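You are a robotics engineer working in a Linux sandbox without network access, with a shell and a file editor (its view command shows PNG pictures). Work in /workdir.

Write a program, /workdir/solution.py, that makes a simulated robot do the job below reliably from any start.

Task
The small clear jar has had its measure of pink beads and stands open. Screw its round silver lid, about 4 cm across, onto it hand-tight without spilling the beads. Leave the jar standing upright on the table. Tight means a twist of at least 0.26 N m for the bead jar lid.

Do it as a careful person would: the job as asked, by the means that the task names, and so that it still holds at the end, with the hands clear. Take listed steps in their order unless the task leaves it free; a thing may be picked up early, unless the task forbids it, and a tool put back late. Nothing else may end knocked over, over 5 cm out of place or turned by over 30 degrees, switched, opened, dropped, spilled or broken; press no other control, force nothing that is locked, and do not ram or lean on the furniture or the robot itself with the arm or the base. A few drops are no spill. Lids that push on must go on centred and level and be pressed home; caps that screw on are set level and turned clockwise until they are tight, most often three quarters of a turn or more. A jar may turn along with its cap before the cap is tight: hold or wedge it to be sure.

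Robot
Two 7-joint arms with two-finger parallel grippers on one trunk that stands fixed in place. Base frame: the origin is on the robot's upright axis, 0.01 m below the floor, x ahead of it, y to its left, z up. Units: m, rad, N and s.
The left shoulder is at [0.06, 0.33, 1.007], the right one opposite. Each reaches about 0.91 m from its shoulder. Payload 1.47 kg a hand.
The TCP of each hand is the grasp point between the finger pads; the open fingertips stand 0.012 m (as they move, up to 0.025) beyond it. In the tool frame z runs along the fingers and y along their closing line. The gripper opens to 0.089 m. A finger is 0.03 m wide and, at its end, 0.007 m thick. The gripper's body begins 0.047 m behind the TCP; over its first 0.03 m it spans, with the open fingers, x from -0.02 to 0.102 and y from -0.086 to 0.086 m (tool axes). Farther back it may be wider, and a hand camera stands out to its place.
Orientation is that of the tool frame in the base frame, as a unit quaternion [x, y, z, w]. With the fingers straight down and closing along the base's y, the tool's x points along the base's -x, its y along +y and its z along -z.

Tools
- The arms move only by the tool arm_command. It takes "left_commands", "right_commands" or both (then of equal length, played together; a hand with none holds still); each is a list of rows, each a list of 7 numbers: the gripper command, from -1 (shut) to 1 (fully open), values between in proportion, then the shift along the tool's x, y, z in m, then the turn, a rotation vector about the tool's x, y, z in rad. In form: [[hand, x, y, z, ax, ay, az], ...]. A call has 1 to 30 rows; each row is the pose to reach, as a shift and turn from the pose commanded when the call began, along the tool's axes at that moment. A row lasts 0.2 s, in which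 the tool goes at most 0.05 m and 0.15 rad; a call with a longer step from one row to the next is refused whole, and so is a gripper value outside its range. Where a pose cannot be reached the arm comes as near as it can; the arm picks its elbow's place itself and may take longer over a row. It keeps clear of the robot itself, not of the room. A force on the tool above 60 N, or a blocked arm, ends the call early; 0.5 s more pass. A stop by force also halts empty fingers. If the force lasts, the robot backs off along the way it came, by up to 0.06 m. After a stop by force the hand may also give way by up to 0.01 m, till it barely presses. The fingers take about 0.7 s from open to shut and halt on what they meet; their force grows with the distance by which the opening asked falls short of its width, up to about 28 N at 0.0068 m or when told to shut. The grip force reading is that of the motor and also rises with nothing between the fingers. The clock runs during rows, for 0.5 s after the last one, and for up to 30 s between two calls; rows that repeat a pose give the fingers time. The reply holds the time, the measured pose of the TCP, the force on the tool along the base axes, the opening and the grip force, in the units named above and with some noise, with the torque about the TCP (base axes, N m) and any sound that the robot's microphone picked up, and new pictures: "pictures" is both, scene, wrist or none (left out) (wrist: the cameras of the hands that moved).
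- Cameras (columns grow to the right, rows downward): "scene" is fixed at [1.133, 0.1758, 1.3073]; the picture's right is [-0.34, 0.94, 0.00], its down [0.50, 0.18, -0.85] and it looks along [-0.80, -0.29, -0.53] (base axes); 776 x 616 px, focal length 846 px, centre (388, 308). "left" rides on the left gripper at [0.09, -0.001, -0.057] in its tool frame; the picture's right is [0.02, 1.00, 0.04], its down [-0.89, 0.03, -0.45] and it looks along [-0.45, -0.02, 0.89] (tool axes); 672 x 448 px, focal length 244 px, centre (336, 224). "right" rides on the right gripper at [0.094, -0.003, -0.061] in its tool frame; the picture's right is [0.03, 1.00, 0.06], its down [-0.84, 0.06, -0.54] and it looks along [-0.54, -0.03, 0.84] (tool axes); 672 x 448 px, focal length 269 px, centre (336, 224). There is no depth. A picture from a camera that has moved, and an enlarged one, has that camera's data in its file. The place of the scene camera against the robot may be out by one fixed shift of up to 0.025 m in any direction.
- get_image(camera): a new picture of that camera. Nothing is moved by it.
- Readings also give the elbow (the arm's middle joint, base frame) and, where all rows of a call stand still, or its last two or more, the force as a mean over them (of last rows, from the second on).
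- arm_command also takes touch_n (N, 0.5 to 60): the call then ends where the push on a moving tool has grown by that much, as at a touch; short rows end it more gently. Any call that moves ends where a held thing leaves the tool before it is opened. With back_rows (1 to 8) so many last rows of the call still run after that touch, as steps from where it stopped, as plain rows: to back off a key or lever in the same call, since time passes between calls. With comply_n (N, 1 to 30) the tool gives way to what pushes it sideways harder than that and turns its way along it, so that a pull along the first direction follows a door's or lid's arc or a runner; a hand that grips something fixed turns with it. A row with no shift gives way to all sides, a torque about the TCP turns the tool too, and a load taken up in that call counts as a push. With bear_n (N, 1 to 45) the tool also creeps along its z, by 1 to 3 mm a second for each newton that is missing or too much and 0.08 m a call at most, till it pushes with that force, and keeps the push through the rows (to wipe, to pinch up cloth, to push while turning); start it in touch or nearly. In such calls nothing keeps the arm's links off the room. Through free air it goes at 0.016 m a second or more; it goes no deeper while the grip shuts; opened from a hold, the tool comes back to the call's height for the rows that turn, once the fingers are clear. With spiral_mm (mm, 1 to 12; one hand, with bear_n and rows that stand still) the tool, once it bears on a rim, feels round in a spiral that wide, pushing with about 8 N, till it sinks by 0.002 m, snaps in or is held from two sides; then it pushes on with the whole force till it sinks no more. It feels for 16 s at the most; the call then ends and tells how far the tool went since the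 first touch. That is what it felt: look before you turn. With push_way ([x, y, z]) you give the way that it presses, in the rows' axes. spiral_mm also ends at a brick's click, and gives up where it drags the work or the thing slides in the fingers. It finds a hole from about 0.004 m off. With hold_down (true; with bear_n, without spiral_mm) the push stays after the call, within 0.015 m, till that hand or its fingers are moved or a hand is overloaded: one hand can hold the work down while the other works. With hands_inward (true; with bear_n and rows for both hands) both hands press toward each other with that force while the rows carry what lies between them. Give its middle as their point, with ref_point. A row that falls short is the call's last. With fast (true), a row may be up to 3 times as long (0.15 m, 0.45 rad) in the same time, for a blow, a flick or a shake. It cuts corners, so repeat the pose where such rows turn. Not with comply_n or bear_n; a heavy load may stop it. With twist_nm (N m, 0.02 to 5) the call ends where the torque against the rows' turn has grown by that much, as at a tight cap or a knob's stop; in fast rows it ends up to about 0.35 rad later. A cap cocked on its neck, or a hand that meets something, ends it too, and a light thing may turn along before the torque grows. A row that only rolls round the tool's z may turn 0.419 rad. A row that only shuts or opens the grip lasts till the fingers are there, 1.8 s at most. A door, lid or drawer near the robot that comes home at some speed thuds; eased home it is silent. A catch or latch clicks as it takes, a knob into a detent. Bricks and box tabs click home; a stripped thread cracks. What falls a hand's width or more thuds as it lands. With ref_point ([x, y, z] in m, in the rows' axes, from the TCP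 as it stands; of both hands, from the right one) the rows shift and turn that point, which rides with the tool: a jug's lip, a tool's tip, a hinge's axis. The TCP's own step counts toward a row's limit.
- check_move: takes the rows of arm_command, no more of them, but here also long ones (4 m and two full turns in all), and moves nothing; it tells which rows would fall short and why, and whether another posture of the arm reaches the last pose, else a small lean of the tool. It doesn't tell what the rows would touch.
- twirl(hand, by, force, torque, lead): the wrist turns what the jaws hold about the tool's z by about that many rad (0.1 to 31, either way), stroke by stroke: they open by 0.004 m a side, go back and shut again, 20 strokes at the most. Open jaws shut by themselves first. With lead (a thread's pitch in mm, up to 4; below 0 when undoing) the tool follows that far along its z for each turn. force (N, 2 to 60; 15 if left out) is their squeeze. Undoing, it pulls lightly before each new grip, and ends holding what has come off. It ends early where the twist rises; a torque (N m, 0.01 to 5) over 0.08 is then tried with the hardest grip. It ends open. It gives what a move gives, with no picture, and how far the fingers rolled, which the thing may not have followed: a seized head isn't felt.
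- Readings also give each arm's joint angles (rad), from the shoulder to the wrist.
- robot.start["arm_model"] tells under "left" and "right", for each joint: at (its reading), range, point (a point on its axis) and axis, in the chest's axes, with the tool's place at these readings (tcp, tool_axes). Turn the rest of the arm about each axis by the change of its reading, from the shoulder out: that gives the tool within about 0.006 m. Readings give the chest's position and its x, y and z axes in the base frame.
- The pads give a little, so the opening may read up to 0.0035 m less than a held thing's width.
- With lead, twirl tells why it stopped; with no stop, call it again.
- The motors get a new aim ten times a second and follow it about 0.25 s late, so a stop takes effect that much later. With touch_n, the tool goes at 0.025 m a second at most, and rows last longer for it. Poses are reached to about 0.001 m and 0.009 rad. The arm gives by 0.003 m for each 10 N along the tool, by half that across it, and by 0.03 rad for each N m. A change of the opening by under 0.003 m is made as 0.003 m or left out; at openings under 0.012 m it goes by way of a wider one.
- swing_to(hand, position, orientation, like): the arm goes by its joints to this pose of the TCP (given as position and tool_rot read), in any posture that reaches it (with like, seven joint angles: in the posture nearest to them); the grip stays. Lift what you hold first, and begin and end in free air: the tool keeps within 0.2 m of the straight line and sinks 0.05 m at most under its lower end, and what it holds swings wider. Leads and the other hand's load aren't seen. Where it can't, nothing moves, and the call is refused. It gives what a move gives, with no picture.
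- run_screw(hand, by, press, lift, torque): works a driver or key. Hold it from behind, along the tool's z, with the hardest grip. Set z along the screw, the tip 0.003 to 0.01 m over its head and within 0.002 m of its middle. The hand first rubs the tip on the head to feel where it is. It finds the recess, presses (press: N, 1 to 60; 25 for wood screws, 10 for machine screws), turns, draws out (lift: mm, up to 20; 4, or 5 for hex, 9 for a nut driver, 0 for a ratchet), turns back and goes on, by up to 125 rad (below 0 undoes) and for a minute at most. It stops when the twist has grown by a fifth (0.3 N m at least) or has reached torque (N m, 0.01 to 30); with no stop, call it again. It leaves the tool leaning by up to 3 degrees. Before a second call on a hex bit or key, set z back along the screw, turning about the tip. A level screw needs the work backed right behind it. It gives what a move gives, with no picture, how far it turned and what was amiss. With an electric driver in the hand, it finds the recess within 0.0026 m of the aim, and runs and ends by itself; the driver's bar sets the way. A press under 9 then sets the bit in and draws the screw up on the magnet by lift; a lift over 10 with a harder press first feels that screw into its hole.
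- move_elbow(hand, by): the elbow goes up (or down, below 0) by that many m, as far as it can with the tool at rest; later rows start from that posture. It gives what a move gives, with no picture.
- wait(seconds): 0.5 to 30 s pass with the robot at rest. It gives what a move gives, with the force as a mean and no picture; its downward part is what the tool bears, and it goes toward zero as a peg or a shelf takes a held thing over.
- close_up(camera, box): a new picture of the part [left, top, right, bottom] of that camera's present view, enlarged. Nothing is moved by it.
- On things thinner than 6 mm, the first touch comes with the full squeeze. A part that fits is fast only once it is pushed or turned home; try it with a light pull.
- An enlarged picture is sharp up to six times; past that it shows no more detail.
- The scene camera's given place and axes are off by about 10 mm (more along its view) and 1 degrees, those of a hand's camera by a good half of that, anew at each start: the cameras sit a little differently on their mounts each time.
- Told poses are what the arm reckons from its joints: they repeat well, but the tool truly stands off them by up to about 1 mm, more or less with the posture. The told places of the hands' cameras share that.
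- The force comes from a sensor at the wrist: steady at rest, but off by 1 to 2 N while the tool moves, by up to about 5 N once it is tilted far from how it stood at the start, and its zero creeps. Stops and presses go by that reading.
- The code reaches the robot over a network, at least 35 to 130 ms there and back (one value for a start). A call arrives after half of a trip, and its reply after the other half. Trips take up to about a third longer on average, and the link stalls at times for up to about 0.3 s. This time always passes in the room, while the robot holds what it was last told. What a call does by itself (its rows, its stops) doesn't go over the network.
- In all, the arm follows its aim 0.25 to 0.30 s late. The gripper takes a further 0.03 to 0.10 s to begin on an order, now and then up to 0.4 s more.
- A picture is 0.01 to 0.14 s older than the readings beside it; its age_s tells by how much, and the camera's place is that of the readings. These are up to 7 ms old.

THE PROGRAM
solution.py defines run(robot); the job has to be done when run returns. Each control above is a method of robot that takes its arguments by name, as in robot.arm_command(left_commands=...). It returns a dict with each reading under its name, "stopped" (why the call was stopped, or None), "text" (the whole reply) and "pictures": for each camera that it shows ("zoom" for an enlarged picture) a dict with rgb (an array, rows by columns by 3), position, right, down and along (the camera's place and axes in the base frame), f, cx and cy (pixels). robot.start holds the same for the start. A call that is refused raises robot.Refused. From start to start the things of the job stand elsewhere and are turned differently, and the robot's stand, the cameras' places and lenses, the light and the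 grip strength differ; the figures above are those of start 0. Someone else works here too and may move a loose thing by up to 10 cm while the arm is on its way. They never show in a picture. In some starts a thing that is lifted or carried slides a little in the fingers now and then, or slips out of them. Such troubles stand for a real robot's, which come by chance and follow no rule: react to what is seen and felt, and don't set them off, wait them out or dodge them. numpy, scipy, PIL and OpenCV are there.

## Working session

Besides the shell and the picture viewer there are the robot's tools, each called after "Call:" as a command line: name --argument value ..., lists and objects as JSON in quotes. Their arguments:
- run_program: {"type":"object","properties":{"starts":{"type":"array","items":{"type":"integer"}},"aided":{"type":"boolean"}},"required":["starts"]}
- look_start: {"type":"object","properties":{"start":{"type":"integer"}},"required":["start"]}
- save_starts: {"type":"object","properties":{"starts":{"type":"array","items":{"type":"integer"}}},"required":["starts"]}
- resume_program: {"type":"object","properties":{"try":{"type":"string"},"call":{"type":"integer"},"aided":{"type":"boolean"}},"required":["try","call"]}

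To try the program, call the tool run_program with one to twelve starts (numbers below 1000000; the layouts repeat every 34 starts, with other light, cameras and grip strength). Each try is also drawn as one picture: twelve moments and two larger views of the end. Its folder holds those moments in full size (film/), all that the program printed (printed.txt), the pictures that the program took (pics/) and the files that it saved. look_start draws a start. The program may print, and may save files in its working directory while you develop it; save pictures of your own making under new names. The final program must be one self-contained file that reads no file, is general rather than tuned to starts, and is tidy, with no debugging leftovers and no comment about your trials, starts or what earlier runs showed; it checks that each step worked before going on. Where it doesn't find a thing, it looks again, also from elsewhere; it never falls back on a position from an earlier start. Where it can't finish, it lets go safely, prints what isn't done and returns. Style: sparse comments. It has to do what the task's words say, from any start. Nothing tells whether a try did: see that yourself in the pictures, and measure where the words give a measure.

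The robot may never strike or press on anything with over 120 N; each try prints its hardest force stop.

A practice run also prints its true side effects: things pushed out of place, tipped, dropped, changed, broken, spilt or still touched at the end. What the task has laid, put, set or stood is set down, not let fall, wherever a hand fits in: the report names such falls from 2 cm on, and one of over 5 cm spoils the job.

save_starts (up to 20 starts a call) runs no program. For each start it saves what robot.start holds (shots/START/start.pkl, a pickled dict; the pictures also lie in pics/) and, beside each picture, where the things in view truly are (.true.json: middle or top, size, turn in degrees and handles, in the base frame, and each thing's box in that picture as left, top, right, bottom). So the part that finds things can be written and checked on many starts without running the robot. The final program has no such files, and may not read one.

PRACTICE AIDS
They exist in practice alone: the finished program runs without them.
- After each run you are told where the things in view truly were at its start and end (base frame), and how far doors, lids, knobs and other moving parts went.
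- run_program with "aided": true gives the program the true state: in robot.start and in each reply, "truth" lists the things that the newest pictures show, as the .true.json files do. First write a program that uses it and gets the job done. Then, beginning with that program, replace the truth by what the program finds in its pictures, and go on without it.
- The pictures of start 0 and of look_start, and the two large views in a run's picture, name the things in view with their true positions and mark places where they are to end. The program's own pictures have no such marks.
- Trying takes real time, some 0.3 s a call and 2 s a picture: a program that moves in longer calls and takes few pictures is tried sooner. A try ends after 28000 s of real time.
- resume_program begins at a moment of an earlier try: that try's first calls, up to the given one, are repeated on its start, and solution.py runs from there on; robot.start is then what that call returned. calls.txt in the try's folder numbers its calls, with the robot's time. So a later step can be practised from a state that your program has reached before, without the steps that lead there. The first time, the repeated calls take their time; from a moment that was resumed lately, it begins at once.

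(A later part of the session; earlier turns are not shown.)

```bash
cd /workdir; cat src/b_hand.py src/z_dev.py; cat dev/mk.sh
```

```text
class Trouble(Exception):
    """A step did not work out."""


def tool_axes(heading, pitch):
    """Fingers along `heading`, pitched down by `pitch` degrees, the camera above or ahead."""
    ahead, pitch = bearing(heading), np.radians(pitch)
    z = ahead * np.cos(pitch) - UP * np.sin(pitch)
    x = ahead * np.sin(pitch) + UP * np.cos(pitch)
    return np.column_stack([x, np.cross(z, x), z])


def tip_length(opening):
    return float(np.interp(opening, [0.040, 0.048, 0.055, 0.070, OPEN], [0.0247, 0.0237, 0.0227, 0.019, 0.0127]))


class Hand:
    """One arm with its gripper and camera; `readings` is shared between the two."""

    def __init__(self, robot, side, readings):
        self.robot, self.side, self.readings = robot, side, readings
        self.shoulder = np.add(readings["chest position"], readings["arm_model"][side]["point"][0])
        self.opening = OPEN
        self.aim = (self.position, self.rot)
        self.camera = View(readings["pictures"][side])
        self.mount = (self.rot.T @ (self.camera.place - self.position), self.rot.T @ self.camera.axes)
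        self.shift, self.turn, self.fit = np.zeros(3), np.eye(3), 0.0

    def reading(self, name):
        return np.array(self.readings[f"{self.side}_{name}"], float)

    @property
    def position(self):
        return self.reading("position")

    @property
    def rot(self):
        return Rotation.from_quat(self.reading("tool_rot")).as_matrix()

    @property
    def force(self):
        return self.reading("force")

    @property
    def twist(self):
        return float(self.reading("wrist_torque")[2])

    @property
    def gap(self):
        return float(self.reading("finger_gap"))

    def holds(self, width):
        return self.opening == 0 and abs(self.gap - width) < 0.1 * width

    def reaches(self, tcp, pitch, spare=0.02):
        pitch = np.radians(pitch)
        out = apart(tcp, self.shoulder) - 0.247 * np.cos(pitch) - 0.076 * np.sin(pitch)
        up = tcp[2] - self.shoulder[2] + 0.247 * np.sin(pitch) - 0.076 * np.cos(pitch)
        return np.hypot(out, up) < 0.648 - spare

    def move(self, position=None, rot=None, speed=0.2, spin=0.7, rest=0, **options):
        """Go straight to a pose. Returns why the arm stopped early, or None."""
        position = self.aim[0] if position is None else np.array(position, float)
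        rot = self.aim[1] if rot is None else rot
        while True:
            start, axes = self.aim
            shift, turn = axes.T @ (position - start), Rotation.from_matrix(axes.T @ rot).as_rotvec()
            count = int(5 * max(np.linalg.norm(shift) / speed, np.linalg.norm(turn) / spin)) + 1
            parts = np.minimum(np.arange(1, count + rest + 1) / count, 1)[:30]
            rows = [[2 * self.opening / OPEN - 1, *(part * shift).tolist(), *(part * turn).tolist()] for part in parts]
            reply = self.robot.arm_command(**{f"{self.side}_commands": rows}, **options)
            self.readings.update(reply)
            self.aim = (start + parts[-1] * axes @ shift, axes @ Rotation.from_rotvec(parts[-1] * turn).as_matrix())
            if reply["stopped"] or "bear_n" in options:
                self.aim = (self.position, self.rot)
                return reply["stopped"]
            if np.linalg.norm(self.aim[0] - self.position) > 0.008 or np.abs(self.aim[1] - self.rot).max() > 0.07:
                self.aim = (self.position, self.rot)
                raise Trouble(f"the {self.side} arm fell short")
            if parts[-1] == 1:
                return None

    def nudge(self, shift, **options):
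        return self.move(self.aim[0] + shift, **options)

    def roll(self, angle, **options):
        return self.move(rot=self.aim[1] @ Rotation.from_rotvec(angle * UP).as_matrix(), **options)

    def settle(self, position, rot=None, within=0.0004):
        """Take out what is left between the measured pose and the wanted one."""
        rot = self.aim[1] if rot is None else rot
        for _ in range(3):
            if np.linalg.norm(position - self.position) < within and np.abs(rot - self.rot).max() < 0.01:
                break
            self.move(self.aim[0] + position - self.position, rot @ self.rot.T @ self.aim[1], speed=0.02, rest=1)

    def swing(self, position, rot, like):
        self.readings.update(self.robot.swing_to(
            hand=self.side, position=[float(v) for v in position],
            orientation=Rotation.from_matrix(rot).as_quat().tolist(), like=like))
        self.aim = (self.position, self.rot)

    def grip(self, opening):
        self.opening = opening
        self.readings.update(self.robot.arm_command(**{f"{self.side}_commands": [[2 * opening / OPEN - 1] + [0] * 6]}))
        if self.readings["stopped"]:
            self.aim = (self.position, self.rot)

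    def feel(self):
        self.readings.update(self.robot.wait(seconds=0.5))
        return self.force

    def picture(self, around=None, span=0.04):
        """What the camera sees now, as told: all of it, or enlarged around a point."""
        if around is None:
            return View(self.robot.get_image(camera=self.side)["pictures"][self.side])
        self.camera.axes = self.rot @ self.mount[1]
        self.camera.place = self.position + self.rot @ self.mount[0] + self.camera.axes @ self.shift
        size = np.array(self.camera.rgb.shape[1::-1])
        corners = self.camera.pixel(around + span * bearing(np.arange(8) * np.pi / 4))
        part = size * np.clip((np.ptp(corners, axis=0) / size).max(), 1 / 5, 1)
        corner = np.clip((corners.min(0) + corners.max(0) - part) / 2, 0, size - part)
        box = [int(v) for v in (*corner, *(corner + part))]
        return View(self.robot.close_up(camera=self.side, box=box)["pictures"]["zoom"])

    def look(self, around=None, span=0.04):
        view = self.picture(around, span)
        view.place, view.axes = view.place + view.axes @ self.shift, view.axes @ self.turn
        return view

    def calibrate(self, view):
        """Find how the camera really sits from a picture of the open fingers."""
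        shift, turn, fit = mount_error(view, self.position, self.rot, self.gap)
        if fit > self.fit:
            self.shift, self.turn, self.fit = shift, turn, fit


# ---- development recorder (not part of the final program) ----
import pickle as _pickle, sys as _sys, traceback as _tb
np.set_printoptions(precision=4, suppress=True, linewidth=220)
_lines, _log = [], []
def note(*a):
    _lines.append('## ' + ' '.join('%.4f' % x if isinstance(x, float) else str(x) for x in a))
class _Spy:
    def __init__(s, robot): s.r = robot; s.start = robot.start; s.n = 0; s.last = dict(robot.start)
    def __getattr__(s, name):
        fn = getattr(s.r, name)
        if name == 'Refused': return fn
        def call(**kw):
            s.n += 1
            where = '>'.join(f.name for f in _tb.extract_stack()[:-1] if hasattr(Job, f.name) or hasattr(Hand, f.name))
            try: r = fn(**kw)
            except Exception as e:
                _lines.append(f'{s.n} {where} {name} REFUSED {e}'); raise
            s.last.update(r)
            h = kw.get('hand') or kw.get('camera') or ('right' if 'right_commands' in kw else 'left')
            if name in ('get_image', 'close_up'):
                pic = dict(list(r['pictures'].values())[0])
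                pic['rgb'] = cv2.imencode('.jpg', pic['rgb'], [cv2.IMWRITE_JPEG_QUALITY, 98, cv2.IMWRITE_JPEG_SAMPLING_FACTOR, cv2.IMWRITE_JPEG_SAMPLING_FACTOR_444])[1]
                tr = [t for t in r.get('truth') or [] if 'bead jar' in t['name']]
                _log.append(dict(n=s.n, where=where, hand=h, pic=pic, truth=tr, rd={k: v for k, v in s.last.items() if k.startswith(('left_', 'right_'))}))
                _lines.append(f'{s.n} {where} {h} ' + ' '.join(f"{t['name'][5:]} {t['centre']} yaw {t['yaw']} tilt {t['tilt']}" for t in tr))
            elif h + '_position' in r:
                R = Rotation.from_quat(r[h + '_tool_rot']).as_matrix()
                extra = [l for l in r['text'].split('\n') if not l.startswith(('left', 'right', 'time', 'chest'))]
                _lines.append(f"{s.n} {where} {h[0]} t{r['time']} p{r[h+'_position']} yaw{np.degrees(np.arctan2(R[0,1],-R[1,1])):.1f} F{r[h+'_force']} Tz{r[h+'_wrist_torque'][2]} g{r[h+'_finger_gap']} q{np.round(r[h+'_joint angles'],1).tolist()} {' '.join(extra)[:230]}".replace(', ', ','))
            return r
        return call
_measure = measure
def measure(view, thing, guess, span, *a):
    m = _measure(view, thing, guess, span, *a)
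    if _log: _log[-1].setdefault('m', []).append(dict(thing=thing, guess=guess, span=span, m=m, place=view.place, axes=view.axes))
    _lines.append(f'   measure {thing} {guess} -> {m}')
    return m
_run = run
def run(robot):
    try: _run(_Spy(robot))
    finally:
        open('trace.txt', 'w').write('\n'.join(_lines) + '\n')
        _pickle.dump(_log, open('log.pkl', 'wb'))
cd /workdir; cat src/a_vision.py src/b_hand.py src/c_job.py $( [ "$1" = final ] || echo src/z_dev.py ) $2 > solution.py; python3 -c "import ast;ast.parse(open('solution.py').read())"
```

```bash
cd /workdir; cat src/a_vision.py; ls runs; ls runs/009_start0
```

```text
"""Screw the lid onto the bead jar.

The right hand slides the jar to near the table's front edge, where it can lie flat and hold
the jar out of the other hand's way. The left hand sets the lid on and turns it from above.
"""
import cv2
import numpy as np
from scipy.ndimage import map_coordinates
from scipy.optimize import least_squares
from scipy.spatial.transform import Rotation

UP = np.array([0.0, 0.0, 1.0])
OPEN = 0.089
FINGER_HALF = 0.015
DESK_HEIGHT = 0.76  # only sets the scale of the first search

LID_WIDTH, LID_HEIGHT, LID_FACE_R = 0.040, 0.011, 0.0197
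JAR_WIDTH, JAR_HEIGHT = 0.048, 0.058
COLLAR_R, COLLAR_HEIGHT = 0.0203, 0.0452  # the bright ring under the jar's neck
BEAD_DEPTH = 0.022


def unit(v):
    return v / np.linalg.norm(v, axis=-1, keepdims=True)


def bearing(angle):
    return np.stack([np.cos(angle), np.sin(angle), np.zeros_like(angle)], -1)


def azimuth(v):
    return float(np.arctan2(v[1], v[0]))


def at_height(p, z):
    return np.array([p[0], p[1], z])


def apart(a, b):
    return float(np.hypot(a[0] - b[0], a[1] - b[1]))


def sample(image, uv):
    return map_coordinates(image, [uv[..., 1] - 0.5, uv[..., 0] - 0.5], order=1, mode="nearest")


def steepest(profiles, offsets):
    """Where each profile rises fastest, and how fast."""
    slope = np.gradient(profiles, offsets, axis=1)
    top = slope.max(1, keepdims=True)
    near = np.abs(np.arange(len(offsets)) - slope.argmax(1)[:, None]) < len(offsets) / 5
    weight = np.clip(slope - 0.5 * top, 0, None) * near + 1e-9
    return weight @ offsets / weight.sum(1), top[:, 0]


class View:
    """A picture with the place and axes of its camera."""

    def __init__(self, picture):
        self.rgb = np.asarray(picture["rgb"], np.float32)
        self.place = np.array(picture["position"], float)
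        self.axes = np.column_stack([picture[k] for k in ("right", "down", "along")])
        self.f = picture["f"]
        self.centre = np.array([picture["cx"], picture["cy"]])

    def pixel(self, points):
        v = (points - self.place) @ self.axes
        return self.centre + self.f * v[..., :2] / np.maximum(v[..., 2:], 1e-3)

    def flatten(self, middle, span, step):
        """The level plane through `middle` as a picture: rows run along x, columns along y."""
        ticks = np.arange(-span, span + step / 2, step)
        grid = middle + np.stack(np.meshgrid(ticks, ticks, [0.0], indexing="ij"), -1)[:, :, 0]
        uv = np.clip(self.pixel(grid) - 0.5, -9, 9999).astype(np.float32)
        blur = np.clip(0.4 * step * self.f / np.linalg.norm(middle - self.place), 0.5, 3)
        flat = cv2.remap(cv2.GaussianBlur(self.rgb, (0, 0), blur), uv, None, cv2.INTER_LINEAR,
                         borderMode=cv2.BORDER_REPLICATE)
        seen = ((uv > 0) & (uv < np.array(self.rgb.shape[1::-1]) - 1)).all(-1)
        return flat, seen, grid

    def colours(self, points):
        uv = self.pixel(points).reshape(-1, 2)
        return np.stack([sample(self.rgb[..., k], uv) for k in range(3)], -1)


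def finger_outline(gap):
    """Points on the open fingers' silhouette, with their tangents and outward ways (tool axes)."""
    tip, pad = 0.0127, FINGER_HALF
    rows = []
    for side in (-1, 1):
        inner, outer = side * gap / 2, side * (gap / 2 + 0.007)
        for a, b, out, count in (
                ((-pad, inner, tip - 0.022), (-pad, inner, tip - 0.004), (-1, -side, 0), 10),
                ((-0.011, inner, tip - 0.0002), (0.011, inner, tip - 0.0002), (0, -side, 1), 12),
                ((0.0145, inner + side * 0.003, tip - 0.0005),
                 (0.0145, outer - side * 0.001, tip - 0.0005), (1, 0, 1), 5),
                ((FINGER_HALF, outer, tip - 0.011), (FINGER_HALF, outer, tip - 0.003), (1, side, 0), 8)):
            rows += [(p, np.subtract(b, a), out) for p in np.linspace(a, b, count)]
    return np.array(rows, float).transpose(1, 0, 2)


def mount_error(view, tcp, rot, gap):
    """Shift and turn (camera axes) that lay a hand camera's picture onto its own fingers.

    Also tells the share of the outline that fits.
    """
    points, tangent, outward = finger_outline(gap) @ rot.T @ view.axes
    points += (tcp - view.place) @ view.axes
    sight = unit(points.mean(0))

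    def turn(roll):
        return Rotation.from_rotvec(roll * sight).as_matrix()

    def pixel(where, roll=0.0):
        v = where @ turn(roll)
        return view.centre + view.f * v[..., :2] / v[..., 2:]

    normal = unit(pixel(points + 0.01 * tangent) - pixel(points))[:, ::-1] * [-1, 1]
    normal *= np.sign(((pixel(points + 1e-4 * outward) - pixel(points)) * normal).sum(1))[:, None]
    px = view.f / 250
    light = cv2.GaussianBlur(view.rgb.max(2), (0, 0), 0.8)
    soft = cv2.GaussianBlur(np.log(light + 10), (0, 0), px)
    error = np.zeros(4)
    for span, step, roll_step, reach in ((0.016, 0.0016, 0.02, 5 * px), (0.003, 0.0005, 0.012, 2 * px)):
        ticks = np.arange(-span, span + step / 2, step)
        shifts = error[:3] + np.stack(np.meshgrid(ticks, ticks, 2.2 * ticks), -1).reshape(-1, 1, 3)
        rolls = error[3] + roll_step * np.arange(-2, 3)
        scores = []
        for roll in rolls:
            uv = pixel(points - shifts, roll)
            contrast = sample(soft, uv + reach * normal) - sample(soft, uv - reach * normal)
            each = np.clip(contrast, -0.2, 0.6).reshape(len(shifts), 2, -1).mean(2)
            scores.append(each.min(1) + each.mean(1))
        k, n = np.unravel_index(np.argmax(scores), np.shape(scores))
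        error = np.r_[shifts[n, 0], rolls[k]]
    offsets = np.arange(-3, 3.01, 0.1) * px
    for _ in range(3):
        uv = pixel(points - error[:3], error[3])
        found, _ = steepest(sample(light, uv[:, None] + offsets[:, None] * normal[:, None]), offsets)
        edge = uv + found[:, None] * normal
        fit = least_squares(lambda e: ((pixel(points - e[:3], e[3]) - edge) * normal).sum(1) / (0.4 * px),
                            error, loss="soft_l1", x_scale=0.001)
        error = fit.x
    return error[:3], turn(error[3]), float(np.mean(np.abs(fit.fun) < 1.5))


def paleness(rgb):
    return np.log(rgb.min(-1) + 12)


def peaks(score, grid, least, count):
    score, found = score.copy(), []
    while len(found) < count and score.max() > least:
        found.append(np.unravel_index(score.argmax(), score.shape))
        score[np.linalg.norm(grid - grid[found[-1]], axis=-1) < 0.03] = 0
    return found


def pale_circles(view, middle, span, radius, step, scales, count):
    """The best pale round shapes in the level plane through `middle`, as (centre, radius)."""
    flat, seen, grid = view.flatten(middle, span + 1.3 * radius, step)
    gx, gy = np.gradient(cv2.GaussianBlur(paleness(flat), (0, 0), 1.0))
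    size = np.hypot(gx, gy) + 0.05
    gx, gy = gx * seen / size, gy * seen / size
    scores = []
    for scale in scales:
        r = radius * scale / step
        dx, dy = np.mgrid[-int(r) - 2:int(r) + 3, -int(r) - 2:int(r) + 3]
        band = np.exp(-(np.hypot(dx, dy) - r) ** 2)
        band /= -r * band.sum()
        scores.append(cv2.filter2D(gx, -1, band * dx) + cv2.filter2D(gy, -1, band * dy))
    best, which = np.max(scores, 0), np.argmax(scores, 0)
    best[np.abs(grid - middle).max(-1) > span] = 0
    return [(grid[peak], radius * scales[which[peak]]) for peak in peaks(best, grid, 0.12, count)]


def trace_circle(view, centre, radius):
    """Refine a level circle on its edge; also tells the share of the edge that was seen."""
    rays = bearing(np.linspace(0, 2 * np.pi, 120, endpoint=False))
    pale = np.sqrt(cv2.GaussianBlur(view.rgb, (0, 0), 1.0).min(-1) + 5)
    grain = max(0.0002, 0.7 * np.linalg.norm(centre - view.place) / view.f)
    for width in (0.0016, 0.0010):
        offsets = np.linspace(1, -1, 41) * (width + 2 * grain)
        points = centre + (radius + offsets)[:, None] * rays[:, None]
        found, slope = steepest(sample(pale, view.pixel(points)), -offsets)
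        edge = (centre + (radius - found)[:, None] * rays)[:, :2]
        weight = np.clip(slope / (np.percentile(slope, 60) + 1e-6), 0.05, 1)
        fit = least_squares(
            lambda c: weight * (np.linalg.norm(edge - c[:2], axis=1) - c[2]) / grain,
            [centre[0], centre[1], radius], loss="cauchy", x_scale=0.001)
        centre, radius = at_height(fit.x, centre[2]), fit.x[2]
    return centre, radius, float(np.mean((np.abs(fit.fun) < 2 * weight) & (weight > 0.2)))


def disc(centre, radius):
    k = np.arange(300) + 0.5
    return centre + radius * np.sqrt(k / 300)[:, None] * bearing(2.4 * k)


def roughness(view, points):
    here = np.log(view.colours(points).sum(1) + 30)
    around = [np.log(view.colours(points + 0.003 * bearing(a * np.pi / 2)).sum(1) + 30) for a in range(4)]
    return float(np.median(np.abs(here - np.mean(around, 0))))


def is_lid(view, top):
    face = disc(top, 0.013)
    colour = np.median(view.colours(face), 0)
    return roughness(view, face) < 0.025 and colour.min() > 0.55 * colour.max()


def is_jar(view, collar):
    beads = disc(collar - BEAD_DEPTH * UP, 0.013)
    red, green, blue = view.colours(beads).T
    return roughness(view, beads) > 0.03 and np.mean((red > 1.1 * green) & (blue > 0.97 * green)) > 0.5


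ROUND = {"lid": (LID_FACE_R, LID_HEIGHT, is_lid), "jar": (COLLAR_R, COLLAR_HEIGHT, is_jar)}


def pink_spots(view, middle, span, count):
    """Centres of jar-sized patches that are pinker than all their surroundings."""
    step = 0.002
    flat, seen, grid = view.flatten(middle, span, step)
    red, green, blue = np.moveaxis(np.log(flat + 25), -1, 0)
    pink = cv2.GaussianBlur(np.minimum(blue - green, red - green), (0, 0), 0.007 / step)
    ring = np.rint(0.045 / step * bearing(np.arange(12) * np.pi / 6)[:, :2]).astype(int)
    around = np.sort([np.roll(pink, tuple(shift), (0, 1)) for shift in ring], 0)[-3]
    return [grid[peak] for peak in peaks((pink - around) * seen, grid, 0.05, count)]


def candidates(view, thing, middle, span):
    """Rough places of the lid's face or the jar's collar, the likeliest first."""
    radius, height, likely = ROUND[thing]
    if thing == "jar":
        places = [spot + BEAD_DEPTH * UP for spot in pink_spots(view, middle + (height - BEAD_DEPTH) * UP, span, 8)]
    else:
        places = [c for c, _ in pale_circles(view, middle + height * UP, span, radius, 0.002, (0.9, 1.0, 1.1), 8)]
    return [place for place in places if likely(view, place)]


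def measure(view, thing, guess, span, share=0.55):
    """The centre of the lid's face or the jar's collar near `guess`; its size gives its height."""
    radius, _, likely = ROUND[thing]
    for circle in pale_circles(view, guess, span, radius, 0.0005, np.arange(0.84, 1.17, 0.02), 2):
        centre, seen_radius, seen_share = trace_circle(view, *circle)
        centre = view.place + (centre - view.place) * radius / seen_radius
        if seen_share > share and likely(view, centre):
            return centre
    return None


def front_edge(views, middle):
    """The table's front edge, a point and the way inward: the line on which all views agree."""
    step, span = 0.002, 0.42
    slopes = np.arange(-0.3, 0.301, 0.005)
    scores = []
    for view in views:
        flat, seen, grid = view.flatten(middle, span, step)
        red, green, blue = np.moveaxis(np.log(cv2.GaussianBlur(flat, (0, 0), 1.2) + 12), -1, 0)
        tint = np.stack([0.5 * green, 2 * (red - green), green - blue], -1)
        seen = cv2.erode((seen & (flat.max(-1) > 55)).astype(np.float32), np.ones((7, 7)))
        change = np.clip(np.roll(tint, -2, 0) - np.roll(tint, 2, 0), -0.4, 0.4) * seen[..., None]
        stack, n = np.dstack([change, seen]), len(seen)
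        sums = np.array([cv2.warpAffine(stack, np.array([[1, 0, 0], [-s, 1, s * (n - 1) / 2]]), (n, n)).sum(1)
                         for s in slopes])
        score = np.linalg.norm(sums[..., :3], axis=-1) / (sums[..., 3] + 40)
        scores.append(0.1 * score + cv2.dilate(score, np.ones((7, 7))))
    both = np.prod(scores, 0)
    both[:, n // 2:] = 0
    k, row = np.unravel_index(both.argmax(), both.shape)
    return grid[row, n // 2], unit(np.array([1.0, -slopes[k], 0.0]))
003_start0
004_start31
005_start31
006_start31
007_start19
007_start2
007_start21
007_start5
008_start12
008_start18
008_start20
008_start23
008_start29
008_start3
008_start31
008_start33
008_start7
008_start9
009_start0
009_start19
calls.txt
film
film.png
log.pkl
pics
printed.txt
solution.py
trace.txt
```

```bash
cd /workdir; cat runs/009_start0/trace.txt | cut -c1-330; cat runs/009_start0/printed.txt
```

```text
1 survey>swing r t5.1 p[0.52,-0.2197,1.0393] yaw0.1 F[0.7,-1.6,0.8] Tz0.13 g0.0888 q[0.2,-0.4,0.1,2.5,-0.4,0.4,0.5] 
2 survey>swing l t9.5 p[0.5998,0.1404,1.04] yaw0.1 F[0.1,-0.2,0.2] Tz0.0 g0.0888 q[0.6,0.0,-0.2,2.0,-0.2,0.8,0.5] 
3 survey>look>picture right jar [0.744, -0.118, 0.799] yaw 7.0 tilt 0 jar lid [0.704, 0.039, 0.775] yaw -92.0 tilt 0
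4 survey>look>picture left jar [0.744, -0.118, 0.799] yaw 7.0 tilt 0 jar lid [0.704, 0.039, 0.775] yaw -92.0 tilt 0
5 survey>search>measure>look>picture right jar [0.744, -0.118, 0.799] yaw 7.0 tilt 0 jar lid [0.704, 0.039, 0.775] yaw -92.0 tilt 0
   measure jar [ 0.756  -0.108   0.8052] -> [ 0.7454 -0.1184  0.8166]
6 survey>search>measure>look>picture left jar [0.744, -0.118, 0.799] yaw 7.0 tilt 0 jar lid [0.704, 0.039, 0.775] yaw -92.0 tilt 0
   measure lid [0.7044 0.0384 0.771 ] -> [0.7017 0.0411 0.783 ]
7 fetch_jar>move l t14.5 p[0.4811,0.4198,1.0509] yaw-40.2 F[0.1,0.2,0.3] Tz0.0 g0.0888 q[0.7,-0.9,-1.0,2.5,-0.0,0.7,-1.0] 
8 fetch_jar>take_jar>move r t16.9 p[0.7458,-0.1188,0.8827] yaw22.7 F[1.3,-1.4,1.3] Tz0.19 g0.0888 q[0.0,0.6,0.2,1.8,-0.6,-0.1,0.3] 
9 fetch_jar>take_jar>refind>measure>look>picture right jar [0.744, -0.118, 0.799] yaw 7.0 tilt 0 jar lid [0.704, 0.039, 0.775] yaw -92.0 tilt 0
   measure jar [ 0.7454 -0.1184  0.8166] -> [ 0.7453 -0.1184  0.8155]
10 fetch_jar>take_jar>move r t20.6 p[0.7431,-0.1197,0.8126] yaw22.6 F[1.6,-1.7,1.0] Tz0.24 g0.0888 q[0.2,0.8,0.1,1.8,-0.5,-0.2,0.4] 
11 fetch_jar>take_jar>measure>look>picture right jar [0.744, -0.118, 0.799] yaw 7.0 tilt 0 jar lid [0.704, 0.039, 0.775] yaw -92.0 tilt 0
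   measure jar [ 0.7453 -0.1184  0.8155] -> [ 0.745  -0.1183  0.8156]
12 fetch_jar>take_jar>grip r t21.8 p[0.743,-0.1199,0.8125] yaw22.6 F[1.3,-1.6,1.1] Tz0.21 g0.0599 q[0.2,0.8,0.1,1.8,-0.5,-0.2,0.4] 
13 fetch_jar>take_jar>grip r t23.4 p[0.743,-0.1201,0.8127] yaw22.6 F[1.1,-1.3,1.7] Tz0.2 g0.0465 q[0.2,0.8,0.1,1.8,-0.5,-0.2,0.4] 
14 fetch_jar>slide_jar>nudge>move r t24.2 p[0.7428,-0.1203,0.8145] yaw22.6 F[1.2,-1.6,0.6] Tz0.19 g0.0465 q[0.1,0.8,0.1,1.8,-0.5,-0.2,0.4] 
15 fetch_jar>slide_jar>move r t27.1 p[0.5999,-0.1103,0.8153] yaw26.2 F[1.5,-1.8,0.5] Tz0.23 g0.0465 q[0.5,0.5,-0.2,2.3,-0.4,-0.5,0.3] 
16 fetch_jar>slide_jar>nudge>move r t28.1 p[0.6001,-0.1107,0.8127] yaw26.2 F[0.9,-2.0,3.0] Tz0.22 g0.0465 q[0.5,0.5,-0.2,2.3,-0.4,-0.5,0.3] 
17 fetch_jar>grip r t29.2 p[0.6001,-0.1107,0.8114] yaw26.2 F[1.6,-1.7,1.3] Tz0.24 g0.0557 q[0.5,0.5,-0.2,2.3,-0.4,-0.5,0.3] 
18 fetch_jar>grip r t30.4 p[0.6001,-0.1106,0.8115] yaw26.2 F[1.7,-1.5,1.3] Tz0.23 g0.0888 q[0.5,0.5,-0.2,2.3,-0.4,-0.5,0.3] 
19 fetch_jar>move r t32.1 p[0.6013,-0.1096,0.9715] yaw26.1 F[1.7,-1.4,1.6] Tz0.18 g0.0888 q[-0.7,0.1,1.0,2.3,-0.6,-0.0,0.4] 
20 hold_jar>swing r t36.9 p[0.584,-0.118,0.9708] yaw26.3 F[2.5,-3.3,0.8] Tz0.59 g0.0888 q[1.9,1.3,-1.5,2.5,-3.1,1.1,-1.8] 
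21 hold_jar>move r t38.4 p[0.5516,-0.1333,0.85] yaw26.3 F[2.2,-3.1,1.1] Tz0.56 g0.0888 q[1.9,1.4,-1.1,2.6,-2.7,1.2,-2.0] 
22 hold_jar>measure>look>picture right jar [0.601, -0.11, 0.799] yaw 11.0 tilt 0 jar lid [0.704, 0.039, 0.775] yaw -92.0 tilt 0
   measure jar [ 0.602  -0.1089  0.8156] -> [ 0.6032 -0.1081  0.8164]
23 hold_jar>move r t41.3 p[0.5535,-0.1322,0.7987] yaw26.4 F[2.1,-3.2,1.0] Tz0.56 g0.0888 q[1.8,1.5,-1.0,2.5,-2.5,1.2,-2.0] 
24 hold_jar>measure>look>picture right jar [0.601, -0.11, 0.799] yaw 11.0 tilt 0 jar lid [0.704, 0.039, 0.775] yaw -92.0 tilt 0
   measure jar [ 0.6032 -0.1081  0.8164] -> [ 0.603  -0.1085  0.8168]
25 hold_jar>move r t44.0 p[0.5933,-0.113,0.7994] yaw26.4 F[2.4,-3.5,0.9] Tz0.62 g0.0888 q[1.7,1.5,-1.0,2.3,-2.6,1.2,-2.0] 
26 hold_jar>measure>look>picture right jar [0.601, -0.11, 0.799] yaw 11.0 tilt 0 jar lid [0.704, 0.039, 0.775] yaw -92.0 tilt 0
   measure jar [ 0.603  -0.1085  0.8168] -> [ 0.6031 -0.1083  0.8165]
27 hold_jar>grip r t45.4 p[0.593,-0.1133,0.7995] yaw26.3 F[2.5,-3.4,0.9] Tz0.6 g0.0596 q[1.7,1.5,-1.0,2.3,-2.6,1.2,-2.0] 
28 hold_jar>grip r t47.0 p[0.593,-0.1133,0.7994] yaw26.3 F[2.6,-3.4,0.9] Tz0.62 g0.0459 q[1.7,1.5,-1.0,2.3,-2.6,1.2,-2.0] 
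29 hold_jar>measure>look>picture right jar [0.601, -0.11, 0.799] yaw 11.0 tilt 0 jar lid [0.704, 0.039, 0.775] yaw -92.0 tilt 0
   measure jar [ 0.6031 -0.1083  0.8165] -> [ 0.6033 -0.1084  0.8163]
30 pick_lid>move l t51.6 p[0.701,0.042,0.8461] yaw-24.3 F[0.2,-0.2,0.2] Tz0.02 g0.056 q[3.0,-0.9,-2.3,1.4,-0.8,0.9,0.4] 
31 pick_lid>refind>measure>look>picture left jar [0.601, -0.109, 0.799] yaw 11.0 tilt 0 jar lid [0.704, 0.039, 0.775] yaw -92.0 tilt 0
   measure lid [0.7017 0.0411 0.783 ] -> [0.7043 0.0393 0.7806]
32 pick_lid>move l t53.8 p[0.7055,0.0389,0.8101] yaw-24.3 F[0.2,0.0,0.4] Tz0.0 g0.056 q[3.0,-1.0,-2.3,1.3,-0.9,0.9,0.4] 
33 pick_lid>measure>look>picture left jar [0.601, -0.109, 0.799] yaw 11.0 tilt 0 jar lid [0.704, 0.039, 0.775] yaw -92.0 tilt 0
   measure lid [0.7043 0.0393 0.7806] -> [0.7052 0.039  0.7807]
34 pick_lid>move l t56.4 p[0.706,0.0391,0.7948] yaw-24.3 F[-0.1,0.2,0.7] Tz0.0 g0.056 q[3.0,-1.1,-2.3,1.3,-1.0,0.9,0.5] stopped in row 9 (left hand): the force on the tool changed by as much as was asked; the commanded pose now lies on the row's line,as far along as the tool got
35 pick_lid>settle>move l t57.5 p[0.7065,0.0378,0.7981] yaw-24.4 F[0.1,-0.2,-0.1] Tz0.01 g0.056 q[3.0,-1.1,-2.3,1.3,-1.0,0.9,0.5] 
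36 pick_lid>settle>move l t58.5 p[0.7065,0.0378,0.7981] yaw-24.4 F[0.1,-0.1,0.0] Tz0.01 g0.056 q[3.0,-1.1,-2.3,1.3,-1.0,0.9,0.5] 
37 pick_lid>settle>move l t59.5 p[0.7069,0.0392,0.7991] yaw-24.4 F[0.1,-0.3,0.0] Tz0.01 g0.056 q[3.0,-1.1,-2.3,1.3,-1.0,0.9,0.5] 
38 pick_lid>grip l t61.4 p[0.7068,0.0387,0.7993] yaw-23.8 F[0.2,-0.2,0.2] Tz0.01 g0.0403 q[3.0,-1.1,-2.3,1.3,-1.0,0.9,0.5] 
39 pick_lid>nudge>move l t62.2 p[0.7068,0.0386,0.8009] yaw-23.8 F[0.3,-0.2,0.2] Tz0.0 g0.0403 q[3.0,-1.1,-2.3,1.3,-1.0,0.9,0.5] 
40 pick_lid>nudge>move l t63.5 p[0.6777,0.0761,0.8012] yaw-23.8 F[0.3,-0.2,0.0] Tz0.0 g0.0403 q[2.9,-1.0,-2.2,1.6,-1.0,0.8,0.5] 
41 pick_lid>nudge>move l t65.1 p[0.6783,0.0768,0.7992] yaw-23.8 F[0.1,-0.1,2.6] Tz0.01 g0.0403 q[2.9,-1.0,-2.2,1.6,-1.0,0.8,0.5] 
42 pick_lid>grip l t66.2 p[0.678,0.0765,0.7981] yaw-23.8 F[0.5,-0.1,0.3] Tz0.0 g0.0563 q[2.9,-1.0,-2.2,1.6,-1.0,0.8,0.5] 
43 pick_lid>nudge>move l t67.1 p[0.6777,0.0774,0.8281] yaw-24.0 F[0.1,0.0,-0.1] Tz0.0 g0.0563 q[2.8,-0.9,-2.2,1.6,-0.9,0.9,0.5] 
44 pick_lid>move l t68.9 p[0.6758,0.0778,0.8428] yaw-22.4 F[0.4,-0.6,0.2] Tz0.01 g0.0563 q[3.0,-1.0,-2.2,1.2,-0.8,1.3,0.4] 
45 pick_lid>refind>measure>look>picture left jar [0.601, -0.109, 0.799] yaw 11.0 tilt 0 jar lid [0.675, 0.078, 0.775] yaw -92.0 tilt 0
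   measure lid [0.6762 0.0772 0.7807] -> [0.676  0.0782 0.7803]
46 pick_lid>move l t71.2 p[0.6759,0.0774,0.8067] yaw-22.4 F[0.0,-0.2,0.1] Tz0.0 g0.0563 q[3.0,-1.1,-2.2,1.2,-0.8,1.2,0.4] 
47 pick_lid>measure>look>picture left jar [0.601, -0.109, 0.799] yaw 11.0 tilt 0 jar lid [0.675, 0.078, 0.775] yaw -92.0 tilt 0
   measure lid [0.676  0.0782 0.7803] -> [0.677  0.0775 0.7808]
48 pick_lid>move l t73.7 p[0.6774,0.077,0.7919] yaw-22.4 F[0.3,-0.3,0.1] Tz0.0 g0.0563 q[3.0,-1.1,-2.3,1.2,-0.8,1.2,0.4] stopped in row 8 (left hand): the force on the tool changed by as much as was asked; the commanded pose now lies on the row's line,as far along as the tool got
49 pick_lid>settle>move l t74.8 p[0.6757,0.0777,0.7951] yaw-22.4 F[0.3,-0.5,0.1] Tz0.01 g0.0563 q[3.0,-1.1,-2.3,1.2,-0.8,1.2,0.4] 
50 pick_lid>settle>move l t75.8 p[0.6772,0.0777,0.7951] yaw-22.4 F[0.5,-0.3,0.0] Tz0.0 g0.0563 q[3.0,-1.1,-2.3,1.2,-0.8,1.2,0.4] 
51 pick_lid>settle>move l t76.9 p[0.6779,0.0766,0.7961] yaw-22.4 F[0.3,-0.3,-0.1] Tz0.0 g0.0563 q[3.0,-1.1,-2.3,1.2,-0.8,1.2,0.4] 
52 pick_lid>grip l t78.4 p[0.6777,0.077,0.7961] yaw-22.3 F[0.4,0.1,0.1] Tz0.01 g0.04 q[3.0,-1.1,-2.3,1.2,-0.8,1.2,0.4] 
53 pick_lid>nudge>move l t79.3 p[0.6771,0.0773,0.8011] yaw-22.3 F[0.2,-0.1,-0.3] Tz0.0 g0.04 q[3.0,-1.1,-2.3,1.2,-0.8,1.2,0.4] 
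54 pick_lid>move l t81.3 p[0.6124,0.0082,0.8005] yaw26.5 F[0.5,-0.4,0.4] Tz0.02 g0.04 q[3.1,-1.0,-2.2,1.4,-0.8,1.2,1.4] 
55 seat_lid>slide_jar>nudge>move r t82.2 p[0.5927,-0.1133,0.8025] yaw26.3 F[2.1,-3.7,0.1] Tz0.63 g0.0459 q[1.7,1.5,-1.0,2.3,-2.6,1.2,-2.0] 
56 seat_lid>slide_jar>move r t83.4 p[0.5926,-0.0789,0.8024] yaw26.3 F[2.5,-3.3,0.4] Tz0.6 g0.0459 q[1.8,1.5,-1.1,2.3,-2.6,1.1,-2.1] 
57 seat_lid>slide_jar>nudge>move r t84.5 p[0.5925,-0.0794,0.7996] yaw26.3 F[2.0,-3.0,2.2] Tz0.57 g0.0459 q[1.8,1.5,-1.0,2.3,-2.6,1.1,-2.1] 
58 seat_lid>lid_in_hand>measure>look>picture left jar [0.601, -0.076, 0.799] yaw 11.0 tilt 0 jar lid [0.61, 0.006, 0.78] yaw -43.0 tilt 0
   measure lid [0.6124 0.0078 0.7855] -> [0.6084 0.0056 0.7827]
## in hand [-0.0045  0.0002  0.018 ]
59 seat_lid>move l t85.9 p[0.6116,0.0087,0.8592] yaw26.5 F[0.3,-0.5,-0.2] Tz0.0 g0.04 q[3.0,-0.9,-2.2,1.3,-0.8,1.3,1.4] 
60 seat_lid>move l t87.4 p[0.6088,-0.0349,0.8593] yaw26.5 F[0.1,-0.1,-0.2] Tz0.0 g0.04 q[3.1,-1.4,-1.6,1.2,-1.4,1.7,1.6] 
Not done: the left arm fell short
```

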